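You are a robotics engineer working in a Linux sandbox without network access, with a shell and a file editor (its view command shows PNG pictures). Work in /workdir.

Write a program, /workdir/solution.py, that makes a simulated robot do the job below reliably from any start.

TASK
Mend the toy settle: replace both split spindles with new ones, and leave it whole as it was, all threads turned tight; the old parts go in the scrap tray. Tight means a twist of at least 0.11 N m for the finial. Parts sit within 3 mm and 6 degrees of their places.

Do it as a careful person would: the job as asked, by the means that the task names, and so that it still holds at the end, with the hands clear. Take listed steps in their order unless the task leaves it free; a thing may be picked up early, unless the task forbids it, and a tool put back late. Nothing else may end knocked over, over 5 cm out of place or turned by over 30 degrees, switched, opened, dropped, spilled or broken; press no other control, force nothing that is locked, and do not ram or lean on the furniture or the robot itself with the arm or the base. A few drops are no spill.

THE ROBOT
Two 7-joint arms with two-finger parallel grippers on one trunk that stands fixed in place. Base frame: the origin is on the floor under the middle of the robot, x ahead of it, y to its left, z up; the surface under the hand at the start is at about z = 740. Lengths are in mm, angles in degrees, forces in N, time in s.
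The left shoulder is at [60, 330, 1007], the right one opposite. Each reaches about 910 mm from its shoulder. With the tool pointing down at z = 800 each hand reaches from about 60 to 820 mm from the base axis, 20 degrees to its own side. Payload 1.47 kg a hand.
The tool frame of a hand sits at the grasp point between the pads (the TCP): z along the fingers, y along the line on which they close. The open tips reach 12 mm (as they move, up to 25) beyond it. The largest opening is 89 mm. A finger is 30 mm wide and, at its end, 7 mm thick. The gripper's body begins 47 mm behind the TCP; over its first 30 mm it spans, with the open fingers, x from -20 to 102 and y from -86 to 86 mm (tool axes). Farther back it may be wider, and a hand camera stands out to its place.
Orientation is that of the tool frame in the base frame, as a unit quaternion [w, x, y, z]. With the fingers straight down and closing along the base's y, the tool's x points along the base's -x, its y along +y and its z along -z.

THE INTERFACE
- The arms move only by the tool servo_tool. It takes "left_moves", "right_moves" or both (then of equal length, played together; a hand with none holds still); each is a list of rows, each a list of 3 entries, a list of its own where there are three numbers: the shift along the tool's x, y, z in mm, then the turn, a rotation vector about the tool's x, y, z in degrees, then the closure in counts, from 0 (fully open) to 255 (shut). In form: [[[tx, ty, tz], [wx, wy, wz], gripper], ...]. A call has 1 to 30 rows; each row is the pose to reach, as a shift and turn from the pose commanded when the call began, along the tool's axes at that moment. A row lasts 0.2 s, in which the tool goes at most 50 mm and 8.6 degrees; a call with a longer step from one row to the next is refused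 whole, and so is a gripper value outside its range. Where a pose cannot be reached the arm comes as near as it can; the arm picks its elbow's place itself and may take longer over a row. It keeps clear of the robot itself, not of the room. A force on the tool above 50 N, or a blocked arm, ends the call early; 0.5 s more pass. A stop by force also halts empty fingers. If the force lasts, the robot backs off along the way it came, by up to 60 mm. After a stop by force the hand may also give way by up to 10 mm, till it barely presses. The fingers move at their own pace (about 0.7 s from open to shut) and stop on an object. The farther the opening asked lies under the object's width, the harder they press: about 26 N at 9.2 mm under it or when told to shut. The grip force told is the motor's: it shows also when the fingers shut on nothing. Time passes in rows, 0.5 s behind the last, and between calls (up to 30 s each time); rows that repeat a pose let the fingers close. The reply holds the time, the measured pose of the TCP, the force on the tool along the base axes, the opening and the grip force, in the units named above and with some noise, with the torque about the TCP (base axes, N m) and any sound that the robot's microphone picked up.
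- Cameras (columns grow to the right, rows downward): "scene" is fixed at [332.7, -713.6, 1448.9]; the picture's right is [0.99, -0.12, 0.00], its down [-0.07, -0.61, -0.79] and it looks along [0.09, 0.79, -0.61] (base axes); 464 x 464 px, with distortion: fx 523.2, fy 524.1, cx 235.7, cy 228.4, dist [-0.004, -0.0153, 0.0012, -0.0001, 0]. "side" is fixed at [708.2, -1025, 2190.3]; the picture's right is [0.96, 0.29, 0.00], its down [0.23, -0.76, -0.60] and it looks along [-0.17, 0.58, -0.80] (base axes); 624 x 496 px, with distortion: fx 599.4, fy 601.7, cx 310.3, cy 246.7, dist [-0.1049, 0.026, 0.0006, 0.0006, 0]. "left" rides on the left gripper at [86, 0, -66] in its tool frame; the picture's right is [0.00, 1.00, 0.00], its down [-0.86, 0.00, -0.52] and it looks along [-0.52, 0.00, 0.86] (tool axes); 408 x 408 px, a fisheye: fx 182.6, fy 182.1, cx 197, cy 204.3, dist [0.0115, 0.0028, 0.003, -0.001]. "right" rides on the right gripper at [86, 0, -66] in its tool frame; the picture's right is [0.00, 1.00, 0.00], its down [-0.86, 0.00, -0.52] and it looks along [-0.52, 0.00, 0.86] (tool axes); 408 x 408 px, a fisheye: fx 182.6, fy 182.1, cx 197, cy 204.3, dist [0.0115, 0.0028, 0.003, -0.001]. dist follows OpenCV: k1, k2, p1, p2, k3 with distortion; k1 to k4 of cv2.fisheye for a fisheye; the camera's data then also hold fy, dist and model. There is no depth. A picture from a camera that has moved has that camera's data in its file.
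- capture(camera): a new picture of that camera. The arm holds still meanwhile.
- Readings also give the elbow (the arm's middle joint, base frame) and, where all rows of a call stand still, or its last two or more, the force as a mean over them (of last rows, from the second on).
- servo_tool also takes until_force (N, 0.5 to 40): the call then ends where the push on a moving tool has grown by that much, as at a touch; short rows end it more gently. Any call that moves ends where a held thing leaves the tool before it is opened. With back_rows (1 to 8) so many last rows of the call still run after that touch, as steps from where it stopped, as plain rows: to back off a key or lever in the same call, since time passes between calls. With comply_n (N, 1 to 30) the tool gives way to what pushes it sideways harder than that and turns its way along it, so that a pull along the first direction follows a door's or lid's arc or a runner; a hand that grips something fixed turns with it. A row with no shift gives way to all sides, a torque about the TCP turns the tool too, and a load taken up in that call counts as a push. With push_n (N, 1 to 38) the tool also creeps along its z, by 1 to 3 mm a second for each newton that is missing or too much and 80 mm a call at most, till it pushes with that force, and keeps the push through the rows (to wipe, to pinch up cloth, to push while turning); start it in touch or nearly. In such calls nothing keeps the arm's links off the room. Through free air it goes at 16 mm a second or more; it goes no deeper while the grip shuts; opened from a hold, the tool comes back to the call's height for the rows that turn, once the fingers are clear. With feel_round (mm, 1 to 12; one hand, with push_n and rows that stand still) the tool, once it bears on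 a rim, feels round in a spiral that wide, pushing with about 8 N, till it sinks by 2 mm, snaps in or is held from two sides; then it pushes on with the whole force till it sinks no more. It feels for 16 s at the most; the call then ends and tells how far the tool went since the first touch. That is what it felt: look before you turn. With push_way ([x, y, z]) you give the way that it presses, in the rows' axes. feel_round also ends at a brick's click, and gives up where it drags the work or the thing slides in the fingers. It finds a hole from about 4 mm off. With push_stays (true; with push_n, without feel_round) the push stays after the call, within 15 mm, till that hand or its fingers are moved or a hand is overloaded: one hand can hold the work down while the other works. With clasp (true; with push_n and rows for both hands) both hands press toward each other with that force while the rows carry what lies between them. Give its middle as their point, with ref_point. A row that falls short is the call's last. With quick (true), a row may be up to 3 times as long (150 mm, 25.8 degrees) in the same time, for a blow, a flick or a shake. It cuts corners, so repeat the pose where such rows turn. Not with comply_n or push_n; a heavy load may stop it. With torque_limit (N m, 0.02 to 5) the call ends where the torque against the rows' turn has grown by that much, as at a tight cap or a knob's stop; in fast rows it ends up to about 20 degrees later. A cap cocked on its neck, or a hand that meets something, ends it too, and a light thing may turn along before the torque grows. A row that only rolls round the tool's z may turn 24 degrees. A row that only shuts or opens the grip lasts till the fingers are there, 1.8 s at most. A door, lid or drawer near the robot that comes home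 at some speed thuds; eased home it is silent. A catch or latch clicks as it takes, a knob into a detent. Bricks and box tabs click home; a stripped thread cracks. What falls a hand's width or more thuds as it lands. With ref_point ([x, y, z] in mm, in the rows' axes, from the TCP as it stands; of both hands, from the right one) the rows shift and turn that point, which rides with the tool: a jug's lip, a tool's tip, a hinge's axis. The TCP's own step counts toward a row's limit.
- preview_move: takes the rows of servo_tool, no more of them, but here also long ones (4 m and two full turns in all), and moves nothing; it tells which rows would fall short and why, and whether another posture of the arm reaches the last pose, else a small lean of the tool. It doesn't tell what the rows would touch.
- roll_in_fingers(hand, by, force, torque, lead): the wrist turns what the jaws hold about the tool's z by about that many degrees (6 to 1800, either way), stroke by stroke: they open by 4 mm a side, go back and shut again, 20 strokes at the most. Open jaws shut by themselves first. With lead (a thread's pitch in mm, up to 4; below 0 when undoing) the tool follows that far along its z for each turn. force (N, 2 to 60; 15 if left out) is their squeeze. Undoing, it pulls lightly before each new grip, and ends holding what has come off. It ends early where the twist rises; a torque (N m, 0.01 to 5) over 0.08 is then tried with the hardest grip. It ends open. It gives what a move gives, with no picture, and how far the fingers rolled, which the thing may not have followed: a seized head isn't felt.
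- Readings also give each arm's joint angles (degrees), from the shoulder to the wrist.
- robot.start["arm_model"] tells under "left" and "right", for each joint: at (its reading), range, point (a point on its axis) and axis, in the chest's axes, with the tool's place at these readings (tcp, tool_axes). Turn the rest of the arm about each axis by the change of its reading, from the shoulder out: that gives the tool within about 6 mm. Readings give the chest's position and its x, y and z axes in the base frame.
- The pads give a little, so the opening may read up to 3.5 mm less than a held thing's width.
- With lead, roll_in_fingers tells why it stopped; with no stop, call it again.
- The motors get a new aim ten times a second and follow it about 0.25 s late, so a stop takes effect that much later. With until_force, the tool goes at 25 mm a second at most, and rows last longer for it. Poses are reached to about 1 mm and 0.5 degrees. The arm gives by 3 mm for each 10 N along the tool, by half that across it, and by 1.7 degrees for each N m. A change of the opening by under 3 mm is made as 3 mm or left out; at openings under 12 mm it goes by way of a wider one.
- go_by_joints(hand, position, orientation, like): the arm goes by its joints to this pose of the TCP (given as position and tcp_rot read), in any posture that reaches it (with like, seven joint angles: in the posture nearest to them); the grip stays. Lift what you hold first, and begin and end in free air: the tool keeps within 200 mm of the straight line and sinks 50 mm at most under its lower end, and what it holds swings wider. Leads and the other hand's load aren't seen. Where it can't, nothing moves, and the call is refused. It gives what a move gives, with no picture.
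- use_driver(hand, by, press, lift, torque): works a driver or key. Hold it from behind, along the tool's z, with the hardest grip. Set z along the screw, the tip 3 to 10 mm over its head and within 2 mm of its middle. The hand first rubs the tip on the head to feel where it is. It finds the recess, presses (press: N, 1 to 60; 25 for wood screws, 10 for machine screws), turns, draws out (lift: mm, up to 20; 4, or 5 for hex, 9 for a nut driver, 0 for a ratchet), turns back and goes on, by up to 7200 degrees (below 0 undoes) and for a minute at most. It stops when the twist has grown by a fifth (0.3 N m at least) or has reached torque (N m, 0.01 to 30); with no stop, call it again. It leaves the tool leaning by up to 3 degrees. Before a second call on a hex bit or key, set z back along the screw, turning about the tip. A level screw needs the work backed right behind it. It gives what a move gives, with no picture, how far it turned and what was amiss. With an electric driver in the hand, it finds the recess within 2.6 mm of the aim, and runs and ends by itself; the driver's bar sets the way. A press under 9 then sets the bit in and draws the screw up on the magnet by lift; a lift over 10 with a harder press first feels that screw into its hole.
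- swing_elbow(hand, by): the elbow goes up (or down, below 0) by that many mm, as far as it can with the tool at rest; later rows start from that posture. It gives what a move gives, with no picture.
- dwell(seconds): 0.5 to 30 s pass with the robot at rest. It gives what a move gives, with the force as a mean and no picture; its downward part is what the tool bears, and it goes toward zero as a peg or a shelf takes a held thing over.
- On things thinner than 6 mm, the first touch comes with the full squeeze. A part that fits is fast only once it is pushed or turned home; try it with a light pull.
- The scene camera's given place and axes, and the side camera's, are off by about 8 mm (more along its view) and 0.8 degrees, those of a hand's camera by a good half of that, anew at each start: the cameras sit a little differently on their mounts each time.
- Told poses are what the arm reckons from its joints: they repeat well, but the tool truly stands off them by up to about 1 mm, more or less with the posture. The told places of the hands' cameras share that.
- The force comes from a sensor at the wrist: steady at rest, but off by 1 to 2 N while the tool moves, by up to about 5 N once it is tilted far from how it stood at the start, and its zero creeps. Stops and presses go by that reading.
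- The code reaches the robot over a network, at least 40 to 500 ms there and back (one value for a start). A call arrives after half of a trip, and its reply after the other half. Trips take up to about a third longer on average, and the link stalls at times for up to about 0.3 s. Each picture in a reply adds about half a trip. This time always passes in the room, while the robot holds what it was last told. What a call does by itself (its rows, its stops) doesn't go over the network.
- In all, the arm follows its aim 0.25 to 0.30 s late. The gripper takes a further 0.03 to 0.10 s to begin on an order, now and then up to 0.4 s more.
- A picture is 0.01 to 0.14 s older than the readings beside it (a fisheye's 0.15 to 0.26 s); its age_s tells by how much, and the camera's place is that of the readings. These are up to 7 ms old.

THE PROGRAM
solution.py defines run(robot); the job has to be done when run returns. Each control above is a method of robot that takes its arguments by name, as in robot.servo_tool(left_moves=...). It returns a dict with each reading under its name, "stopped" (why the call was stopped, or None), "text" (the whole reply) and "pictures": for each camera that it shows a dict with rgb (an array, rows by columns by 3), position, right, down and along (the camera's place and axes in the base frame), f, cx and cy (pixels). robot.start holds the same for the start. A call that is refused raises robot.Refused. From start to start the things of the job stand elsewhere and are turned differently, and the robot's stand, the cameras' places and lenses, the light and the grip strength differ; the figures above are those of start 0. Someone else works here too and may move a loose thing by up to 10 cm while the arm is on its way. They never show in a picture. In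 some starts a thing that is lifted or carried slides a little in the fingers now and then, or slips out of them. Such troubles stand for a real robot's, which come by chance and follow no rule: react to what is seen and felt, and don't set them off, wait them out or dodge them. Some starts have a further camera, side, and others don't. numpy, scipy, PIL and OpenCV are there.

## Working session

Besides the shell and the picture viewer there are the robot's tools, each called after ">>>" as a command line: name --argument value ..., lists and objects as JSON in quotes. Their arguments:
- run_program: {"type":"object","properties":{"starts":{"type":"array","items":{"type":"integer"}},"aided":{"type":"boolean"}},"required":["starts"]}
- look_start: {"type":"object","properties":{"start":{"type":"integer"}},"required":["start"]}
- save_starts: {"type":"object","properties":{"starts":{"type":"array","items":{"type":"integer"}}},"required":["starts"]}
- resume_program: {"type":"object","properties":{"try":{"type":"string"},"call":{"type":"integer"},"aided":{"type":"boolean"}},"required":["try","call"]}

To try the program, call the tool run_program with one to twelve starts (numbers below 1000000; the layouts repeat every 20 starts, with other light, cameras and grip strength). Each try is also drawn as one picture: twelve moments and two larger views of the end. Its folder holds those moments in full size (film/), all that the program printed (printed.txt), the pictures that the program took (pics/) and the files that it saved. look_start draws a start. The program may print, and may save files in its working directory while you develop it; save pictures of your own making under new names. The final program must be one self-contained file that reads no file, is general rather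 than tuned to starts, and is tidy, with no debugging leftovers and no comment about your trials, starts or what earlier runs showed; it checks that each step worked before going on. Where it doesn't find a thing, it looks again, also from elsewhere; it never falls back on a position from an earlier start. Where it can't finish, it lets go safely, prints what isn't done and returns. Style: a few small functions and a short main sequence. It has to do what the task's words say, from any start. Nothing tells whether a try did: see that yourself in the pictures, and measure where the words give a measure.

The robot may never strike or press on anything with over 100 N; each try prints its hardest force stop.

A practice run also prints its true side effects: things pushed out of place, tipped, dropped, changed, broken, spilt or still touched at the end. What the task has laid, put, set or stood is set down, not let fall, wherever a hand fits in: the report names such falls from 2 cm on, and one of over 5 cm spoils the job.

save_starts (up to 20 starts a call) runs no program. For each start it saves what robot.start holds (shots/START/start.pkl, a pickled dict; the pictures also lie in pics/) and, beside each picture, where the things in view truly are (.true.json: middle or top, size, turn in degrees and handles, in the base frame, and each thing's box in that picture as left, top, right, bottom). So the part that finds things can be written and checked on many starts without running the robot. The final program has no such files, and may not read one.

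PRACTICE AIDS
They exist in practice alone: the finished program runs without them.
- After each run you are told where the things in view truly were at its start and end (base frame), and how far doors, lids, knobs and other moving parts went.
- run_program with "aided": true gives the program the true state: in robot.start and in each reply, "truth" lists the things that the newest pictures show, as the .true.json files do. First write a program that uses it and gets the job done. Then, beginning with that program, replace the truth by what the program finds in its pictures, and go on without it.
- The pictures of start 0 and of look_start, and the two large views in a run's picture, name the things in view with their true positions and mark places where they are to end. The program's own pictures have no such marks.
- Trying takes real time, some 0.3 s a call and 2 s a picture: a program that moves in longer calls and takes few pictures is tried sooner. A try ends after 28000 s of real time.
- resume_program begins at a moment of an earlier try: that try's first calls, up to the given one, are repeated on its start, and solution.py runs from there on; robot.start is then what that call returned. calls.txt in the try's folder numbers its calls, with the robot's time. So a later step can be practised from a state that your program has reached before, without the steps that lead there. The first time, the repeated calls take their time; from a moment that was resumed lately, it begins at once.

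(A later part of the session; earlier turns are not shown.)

>>> run_program --starts '[190,191,192,194,195,196,197,199]' --aided false

```text
start 190: the program ran to its end; ended at 1048 s after 578 calls; force stops 0; side effects: none; picture: runs/045_start190/film.png
truly, at the start (base frame, mm): toy settle seat middle [410.0, 40.0, 841.0], turned -90.0 degrees; cream spindle middle [446.0, 112.0, 867.0], turned -90.0 degrees; cream spindle middle [490.0, 295.0, 805.0], turned -90.0 degrees; cream spindle middle [446.0, 40.0, 867.0], turned -90.0 degrees; cream spindle middle [446.0, 4.0, 867.0], turned -90.0 degrees; cream spindle middle [490.0, 245.0, 805.0], turned -90.0 degrees; crest rail middle [446.0, 40.0, 928.0], turned -90.0 degrees; finial middle [446.0, 148.0, 950.0], turned -90.0 degrees; finial middle [446.0, -68.0, 950.0], turned -90.0 degrees; split spindle middle [446.0, 76.0, 867.0], turned -90.0 degrees; split spindle middle [446.0, -32.0, 867.0], turned -90.0 degrees; scrap top [498.0, -206.0, 745.0], turned -94.0 degrees
truly, at the end (base frame, mm): toy settle seat middle [410.0, 40.0, 841.0], turned -91.0 degrees; cream spindle middle [447.0, 111.0, 867.0], turned -91.0 degrees; cream spindle middle [445.0, -33.0, 867.0], turned -91.0 degrees; cream spindle middle [446.0, 39.0, 867.0], turned -91.0 degrees; cream spindle middle [445.0, 3.0, 867.0], turned -91.0 degrees; cream spindle middle [447.0, 75.0, 867.0], turned -91.0 degrees; crest rail middle [446.0, 39.0, 928.0], turned -91.0 degrees; finial middle [448.0, 147.0, 950.0], turned 20.0 degrees; finial middle [444.0, -69.0, 950.0], turned 14.0 degrees; split spindle middle [497.0, -195.0, 753.0], turned -94.0 degrees; split spindle middle [494.0, -224.0, 753.0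], turned -94.0 degrees; scrap top [498.0, -206.0, 745.0], turned -94.0 degrees; stubby wax brush middle [315.0, -300.0, 783.0], turned -90.0 degrees; brown wax pot middle [355.0, -360.0, 766.0], turned -90.0 degrees; spindle block middle [490.0, 270.0, 753.0], turned -90.0 degrees; white wax pot middle [355.0, -440.0, 766.0], turned -90.0 degrees
Setback: the finial does not get tight.
Setback: the finial does not get tight.
The settle is mended.

start 191: the program ran to its end; ended at 1060 s after 587 calls; force stops 0; side effects: none; picture: runs/045_start191/film.png
truly, at the start (base frame, mm): toy settle seat middle [410.0, 140.0, 841.0], turned -90.0 degrees; cream spindle middle [446.0, 212.0, 867.0], turned -90.0 degrees; cream spindle middle [502.0, 401.0, 805.0], turned -96.0 degrees; cream spindle middle [446.0, 140.0, 867.0], turned -90.0 degrees; cream spindle middle [446.0, 104.0, 867.0], turned -90.0 degrees; cream spindle middle [497.0, 351.0, 805.0], turned -96.0 degrees; crest rail middle [446.0, 140.0, 928.0], turned -90.0 degrees; finial middle [446.0, 248.0, 950.0], turned -90.0 degrees; finial middle [446.0, 32.0, 950.0], turned -90.0 degrees; split spindle middle [446.0, 176.0, 867.0], turned -90.0 degrees; split spindle middle [446.0, 68.0, 867.0], turned -90.0 degrees; scrap top [565.0, -113.0, 745.0], turned -89.0 degrees; stubby wax brush middle [315.0, -200.0, 783.0], turned -90.0 degrees; brown wax pot middle [355.0, -260.0, 766.0], turned -90.0 degrees; spindle block middle [500.0, 376.0, 753.0], turned -96.0 degrees
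truly, at the end (base frame, mm): toy settle seat middle [412.0, 138.0, 841.0], turned -90.0 degrees; cream spindle middle [449.0, 210.0, 867.0], turned -90.0 degrees; cream spindle middle [448.0, 66.0, 867.0], turned -91.0 degrees; cream spindle middle [448.0, 138.0, 867.0], turned -90.0 degrees; cream spindle middle [448.0, 102.0, 867.0], turned -90.0 degrees; cream spindle middle [449.0, 174.0, 867.0], turned -90.0 degrees; crest rail middle [448.0, 138.0, 928.0], turned -90.0 degrees; finial middle [449.0, 246.0, 950.0], turned 23.0 degrees; finial middle [448.0, 30.0, 950.0], turned 23.0 degrees; split spindle middle [559.0, -97.0, 753.0], turned -89.0 degrees; split spindle middle [562.0, -132.0, 753.0], turned -90.0 degrees; scrap top [565.0, -113.0, 745.0], turned -89.0 degrees; stubby wax brush middle [315.0, -200.0, 783.0], turned -90.0 degrees; brown wax pot middle [355.0, -260.0, 766.0], turned -90.0 degrees; spindle block middle [499.0, 376.0, 753.0], turned -96.0 degrees; white wax pot middle [355.0, -340.0, 766.0], turned -90.0 degrees
Setback: the rail slipped out of the left hand.
The settle is mended.

start 192: the program ran to its end; ended at 905 s after 496 calls; force stops 0; side effects: none; picture: runs/045_start192/film.png
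truly, at the start (base frame, mm): toy settle seat middle [410.0, 40.0, 841.0], turned -90.0 degrees; cream spindle middle [446.0, 112.0, 867.0], turned -90.0 degrees; cream spindle middle [509.0, 297.0, 805.0], turned -95.0 degrees; cream spindle middle [446.0, 40.0, 867.0], turned -90.0 degrees; cream spindle middle [446.0, 4.0, 867.0], turned -90.0 degrees; cream spindle middle [505.0, 247.0, 805.0], turned -95.0 degrees; crest rail middle [446.0, 40.0, 928.0], turned -90.0 degrees; finial middle [446.0, 148.0, 950.0], turned -90.0 degrees; finial middle [446.0, -68.0, 950.0], turned -90.0 degrees; split spindle middle [446.0, 76.0, 867.0], turned -90.0 degrees; split spindle middle [446.0, -32.0, 867.0], turned -90.0 degrees; scrap top [519.0, -216.0, 745.0], turned -68.0 degrees; stubby wax brush middle [315.0, -300.0, 783.0], turned -90.0 degrees
truly, at the end (base frame, mm): toy settle seat middle [410.0, 40.0, 841.0], turned -90.0 degrees; cream spindle middle [446.0, 112.0, 867.0], turned -90.0 degrees; cream spindle middle [445.0, -32.0, 867.0], turned -90.0 degrees; cream spindle middle [445.0, 40.0, 867.0], turned -90.0 degrees; cream spindle middle [445.0, 4.0, 867.0], turned -90.0 degrees; cream spindle middle [446.0, 76.0, 867.0], turned -91.0 degrees; crest rail middle [445.0, 39.0, 928.0], turned -90.0 degrees; finial middle [446.0, 148.0, 950.0], turned 24.0 degrees; finial middle [445.0, -68.0, 950.0], turned 25.0 degrees; split spindle middle [510.0, -202.0, 753.0], turned -68.0 degrees; split spindle middle [521.0, -232.0, 753.0], turned -68.0 degrees; scrap top [519.0, -216.0, 745.0], turned -68.0 degrees; stubby wax brush middle [315.0, -300.0, 783.0], turned -90.0 degrees; brown wax pot middle [355.0, -360.0, 766.0], turned -90.0 degrees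; white wax pot middle [355.0, -440.0, 766.0], turned -90.0 degrees; spindle block middle [507.0, 272.0, 753.0], turned -95.0 degrees
The settle is mended.

start 194: the program ran to its end; ended at 919 s after 496 calls; force stops 0; side effects: none; picture: runs/045_start194/film.png
truly, at the start (base frame, mm): toy settle seat middle [410.0, 40.0, 841.0], turned -90.0 degrees; cream spindle middle [446.0, 112.0, 867.0], turned -90.0 degrees; cream spindle middle [523.0, 272.0, 805.0], turned -86.0 degrees; cream spindle middle [446.0, 40.0, 867.0], turned -90.0 degrees; cream spindle middle [446.0, 4.0, 867.0], turned -90.0 degrees; cream spindle middle [526.0, 222.0, 805.0], turned -86.0 degrees; crest rail middle [446.0, 40.0, 928.0], turned -90.0 degrees; finial middle [446.0, 148.0, 950.0], turned -90.0 degrees; finial middle [446.0, -68.0, 950.0], turned -90.0 degrees; split spindle middle [446.0, 76.0, 867.0], turned -90.0 degrees; split spindle middle [446.0, -32.0, 867.0], turned -90.0 degrees; scrap top [516.0, -246.0, 745.0], turned -113.0 degrees; stubby wax brush middle [315.0, -300.0, 783.0], turned -90.0 degrees; brown wax pot middle [355.0, -360.0, 766.0], turned -90.0 degrees; scrap tray middle [516.0, -246.0, 755.0], turned -113.0 degrees; wax pot lid middle [270.0, -360.0, 746.0], turned -90.0 degrees
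truly, at the end (base frame, mm): toy settle seat middle [411.0, 40.0, 841.0], turned -90.0 degrees; cream spindle middle [448.0, 111.0, 867.0], turned -90.0 degrees; cream spindle middle [447.0, -33.0, 867.0], turned -91.0 degrees; cream spindle middle [447.0, 40.0, 867.0], turned -90.0 degrees; cream spindle middle [447.0, 4.0, 867.0], turned -90.0 degrees; cream spindle middle [447.0, 75.0, 867.0], turned -90.0 degrees; crest rail middle [447.0, 39.0, 928.0], turned -90.0 degrees; finial middle [448.0, 147.0, 950.0], turned 18.0 degrees; finial middle [447.0, -69.0, 950.0], turned 21.0 degrees; split spindle middle [519.0, -229.0, 753.0], turned -112.0 degrees; split spindle middle [504.0, -262.0, 753.0], turned -113.0 degrees; scrap top [516.0, -246.0, 745.0], turned -113.0 degrees; stubby wax brush middle [315.0, -300.0, 783.0], turned -90.0 degrees; brown wax pot middle [355.0, -360.0, 766.0], turned -90.0 degrees; white wax pot middle [355.0, -440.0, 766.0], turned -90.0 degrees; spindle block middle [524.0, 247.0, 753.0], turned -86.0 degrees
The settle is mended.

start 195: the program ran to its end; ended at 1046 s after 545 calls; force stops 0; side effects: none; picture: runs/045_start195/film.png
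truly, at the start (base frame, mm): toy settle seat middle [410.0, 40.0, 841.0], turned -90.0 degrees; cream spindle middle [446.0, 112.0, 867.0], turned -90.0 degrees; cream spindle middle [527.0, 268.0, 805.0], turned -84.0 degrees; cream spindle middle [446.0, 40.0, 867.0], turned -90.0 degrees; cream spindle middle [446.0, 4.0, 867.0], turned -90.0 degrees; cream spindle middle [532.0, 218.0, 805.0], turned -84.0 degrees; crest rail middle [446.0, 40.0, 928.0], turned -90.0 degrees; finial middle [446.0, 148.0, 950.0], turned -90.0 degrees; finial middle [446.0, -68.0, 950.0], turned -90.0 degrees; split spindle middle [446.0, 76.0, 867.0], turned -90.0 degrees; split spindle middle [446.0, -32.0, 867.0], turned -90.0 degrees; scrap top [523.0, -222.0, 745.0], turned -65.0 degrees; spindle block middle [529.0, 243.0, 753.0], turned -84.0 degrees; stubby wax brush middle [315.0, -300.0, 783.0], turned -90.0 degrees
truly, at the end (base frame, mm): toy settle seat middle [411.0, 46.0, 841.0], turned -90.0 degrees; cream spindle middle [447.0, 118.0, 867.0], turned -90.0 degrees; cream spindle middle [447.0, -26.0, 867.0], turned -91.0 degrees; cream spindle middle [447.0, 46.0, 867.0], turned -90.0 degrees; cream spindle middle [447.0, 10.0, 867.0], turned -90.0 degrees; cream spindle middle [447.0, 82.0, 867.0], turned -91.0 degrees; crest rail middle [447.0, 47.0, 928.0], turned -90.0 degrees; finial middle [447.0, 154.0, 950.0], turned 21.0 degrees; finial middle [447.0, -62.0, 950.0], turned 19.0 degrees; split spindle middle [513.0, -207.0, 753.0], turned -66.0 degrees; split spindle middle [527.0, -238.0, 753.0], turned -66.0 degrees; scrap top [523.0, -222.0, 745.0], turned -65.0 degrees; stubby wax brush middle [315.0, -300.0, 783.0], turned -90.0 degrees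; brown wax pot middle [355.0, -360.0, 766.0], turned -90.0 degrees; white wax pot middle [355.0, -440.0, 766.0], turned -90.0 degrees; spindle block middle [529.0, 243.0, 753.0], turned -84.0 degrees
Setback: the finial does not take the thread.
The settle is mended.

start 196: the program ran to its end; ended at 852 s after 497 calls; force stops 0; side effects: none; picture: runs/045_start196/film.png
truly, at the start (base frame, mm): toy settle seat middle [410.0, 40.0, 841.0], turned -90.0 degrees; cream spindle middle [446.0, 112.0, 867.0], turned -90.0 degrees; cream spindle middle [523.0, 293.0, 805.0], turned -89.0 degrees; cream spindle middle [446.0, 40.0, 867.0], turned -90.0 degrees; cream spindle middle [446.0, 4.0, 867.0], turned -90.0 degrees; cream spindle middle [523.0, 243.0, 805.0], turned -89.0 degrees; crest rail middle [446.0, 40.0, 928.0], turned -90.0 degrees; finial middle [446.0, 148.0, 950.0], turned -90.0 degrees; finial middle [446.0, -68.0, 950.0], turned -90.0 degrees; split spindle middle [446.0, 76.0, 867.0], turned -90.0 degrees; split spindle middle [446.0, -32.0, 867.0], turned -90.0 degrees; scrap top [549.0, -211.0, 745.0], turned -78.0 degrees; spindle block middle [523.0, 268.0, 753.0], turned -89.0 degrees; stubby wax brush middle [315.0, -300.0, 783.0], turned -90.0 degrees
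truly, at the end (base frame, mm): toy settle seat middle [410.0, 39.0, 841.0], turned -91.0 degrees; cream spindle middle [447.0, 110.0, 867.0], turned -91.0 degrees; cream spindle middle [445.0, -33.0, 867.0], turned -91.0 degrees; cream spindle middle [446.0, 39.0, 867.0], turned -91.0 degrees; cream spindle middle [446.0, 3.0, 867.0], turned -91.0 degrees; cream spindle middle [447.0, 75.0, 867.0], turned -91.0 degrees; crest rail middle [446.0, 38.0, 928.0], turned -91.0 degrees; finial middle [448.0, 147.0, 950.0], turned 15.0 degrees; finial middle [445.0, -69.0, 950.0], turned 23.0 degrees; split spindle middle [543.0, -197.0, 753.0], turned -78.0 degrees; split spindle middle [549.0, -223.0, 753.0], turned -77.0 degrees; scrap top [549.0, -212.0, 745.0], turned -78.0 degrees; stubby wax brush middle [315.0, -300.0, 783.0], turned -90.0 degrees; brown wax pot middle [355.0, -360.0, 766.0], turned -90.0 degrees; white wax pot middle [355.0, -440.0, 766.0], turned -90.0 degrees; spindle block middle [523.0, 268.0, 753.0], turned -89.0 degrees
The settle is mended.

start 197: the program ran to its end; ended at 1048 s after 492 calls; force stops 0; side effects: none; picture: runs/045_start197/film.png
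truly, at the start (base frame, mm): toy settle seat middle [460.0, 140.0, 841.0], turned -90.0 degrees; cream spindle middle [496.0, 212.0, 867.0], turned -90.0 degrees; cream spindle middle [540.0, 395.0, 805.0], turned -90.0 degrees; cream spindle middle [496.0, 140.0, 867.0], turned -90.0 degrees; cream spindle middle [496.0, 104.0, 867.0], turned -90.0 degrees; cream spindle middle [540.0, 345.0, 805.0], turned -90.0 degrees; crest rail middle [496.0, 140.0, 928.0], turned -90.0 degrees; finial middle [496.0, 248.0, 950.0], turned -90.0 degrees; finial middle [496.0, 32.0, 950.0], turned -90.0 degrees; split spindle middle [496.0, 176.0, 867.0], turned -90.0 degrees; split spindle middle [496.0, 68.0, 867.0], turned -90.0 degrees; scrap top [606.0, -134.0, 745.0], turned -55.0 degrees
truly, at the end (base frame, mm): toy settle seat middle [460.0, 138.0, 841.0], turned -90.0 degrees; cream spindle middle [497.0, 209.0, 867.0], turned -90.0 degrees; cream spindle middle [496.0, 66.0, 867.0], turned -91.0 degrees; cream spindle middle [496.0, 138.0, 867.0], turned -89.0 degrees; cream spindle middle [496.0, 102.0, 867.0], turned -90.0 degrees; cream spindle middle [497.0, 174.0, 867.0], turned -91.0 degrees; crest rail middle [496.0, 137.0, 928.0], turned -90.0 degrees; finial middle [497.0, 246.0, 950.0], turned 24.0 degrees; finial middle [496.0, 30.0, 950.0], turned 20.0 degrees; split spindle middle [593.0, -122.0, 753.0], turned -54.0 degrees; split spindle middle [611.0, -149.0, 753.0], turned -54.0 degrees; scrap top [606.0, -134.0, 745.0], turned -55.0 degrees; stubby wax brush middle [365.0, -200.0, 783.0], turned -90.0 degrees; brown wax pot middle [405.0, -260.0, 766.0], turned -90.0 degrees; spindle block middle [540.0, 370.0, 753.0], turned -90.0 degrees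; white wax pot middle [405.0, -340.0, 766.0], turned -90.0 degrees
The settle is mended.

start 199: the program ran to its end; ended at 1067 s after 495 calls; force stops 0; side effects: none; picture: runs/045_start199/film.png
truly, at the start (base frame, mm): toy settle seat middle [410.0, 40.0, 841.0], turned -90.0 degrees; cream spindle middle [446.0, 112.0, 867.0], turned -90.0 degrees; cream spindle middle [515.0, 293.0, 805.0], turned -83.0 degrees; cream spindle middle [446.0, 40.0, 867.0], turned -90.0 degrees; cream spindle middle [446.0, 4.0, 867.0], turned -90.0 degrees; cream spindle middle [522.0, 243.0, 805.0], turned -83.0 degrees; crest rail middle [446.0, 40.0, 928.0], turned -90.0 degrees; finial middle [446.0, 148.0, 950.0], turned -90.0 degrees; finial middle [446.0, -68.0, 950.0], turned -90.0 degrees; split spindle middle [446.0, 76.0, 867.0], turned -90.0 degrees; split spindle middle [446.0, -32.0, 867.0], turned -90.0 degrees; scrap top [495.0, -228.0, 745.0], turned -84.0 degrees; spindle block middle [519.0, 268.0, 753.0], turned -83.0 degrees
truly, at the end (base frame, mm): toy settle seat middle [410.0, 41.0, 841.0], turned -89.0 degrees; cream spindle middle [445.0, 113.0, 867.0], turned -89.0 degrees; cream spindle middle [447.0, -31.0, 867.0], turned -88.0 degrees; cream spindle middle [446.0, 42.0, 867.0], turned -89.0 degrees; cream spindle middle [447.0, 6.0, 867.0], turned -89.0 degrees; cream spindle middle [446.0, 77.0, 867.0], turned -89.0 degrees; crest rail middle [446.0, 41.0, 928.0], turned -89.0 degrees; finial middle [445.0, 149.0, 950.0], turned 25.0 degrees; finial middle [448.0, -67.0, 950.0], turned 25.0 degrees; split spindle middle [491.0, -216.0, 753.0], turned -85.0 degrees; split spindle middle [494.0,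 -246.0, 753.0], turned -85.0 degrees; scrap top [495.0, -228.0, 745.0], turned -84.0 degrees; stubby wax brush middle [315.0, -300.0, 783.0], turned -90.0 degrees; brown wax pot middle [355.0, -360.0, 766.0], turned -90.0 degrees; white wax pot middle [355.0, -440.0, 766.0], turned -90.0 degrees; spindle block middle [519.0, 268.0, 753.0], turned -83.0 degrees
The settle is mended.
```

View /workdir/runs/045_start190/film.png

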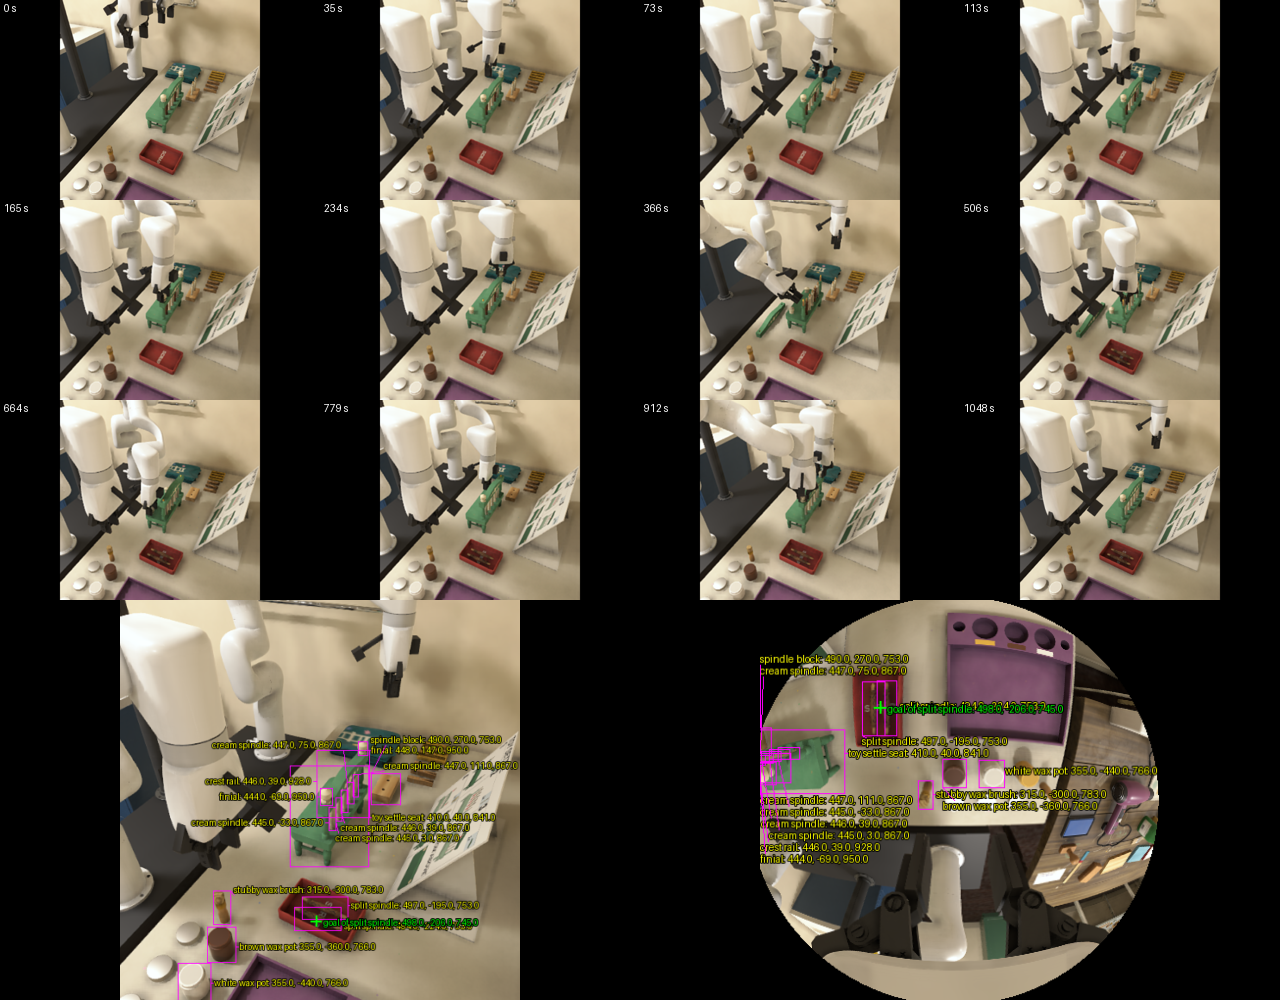

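View /workdir/runs/045_start191/film.png

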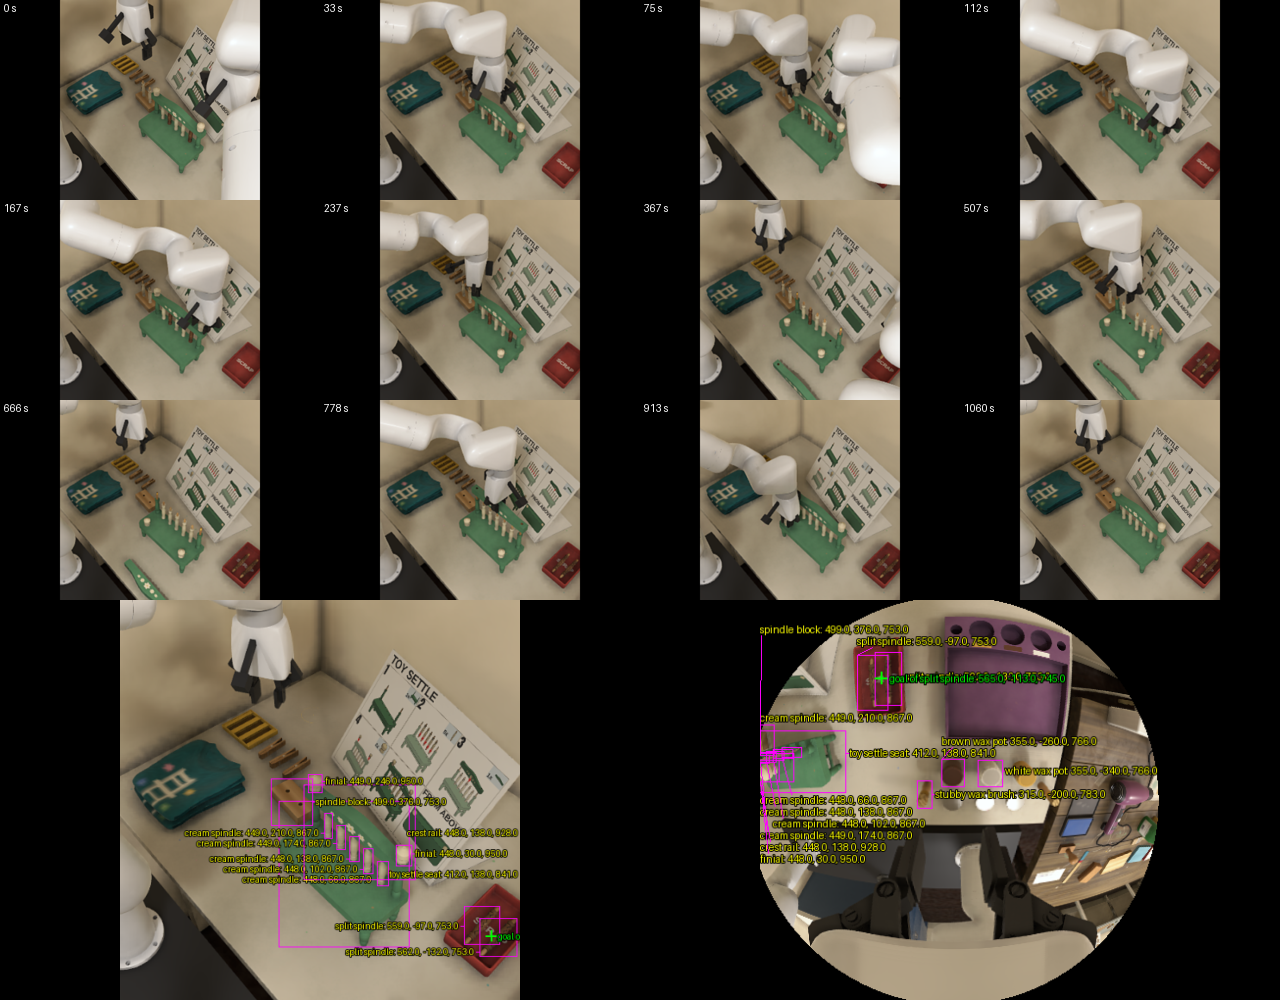

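```bash
cd /workdir && cmp solution.py runs/045_start190/solution.py && echo "same as tried"; grep -n -i -E "truth|pickle|imwrite|imread|\.save\(|[^.f ] ?open\(|start [0-9]|trial" solution.py; grep -c "" solution.py; grep -n "print(" solution.py
```

```text
same as tried
1431
944:                print(f"Setback: {why}.")
973:            print(f"The hands may not be clear: {why}.")
1429:            print(f"Stopped: {why}. Not done: {', '.join(map(first, steps[count:]))}.")
1431:    print("The settle is mended.")
```

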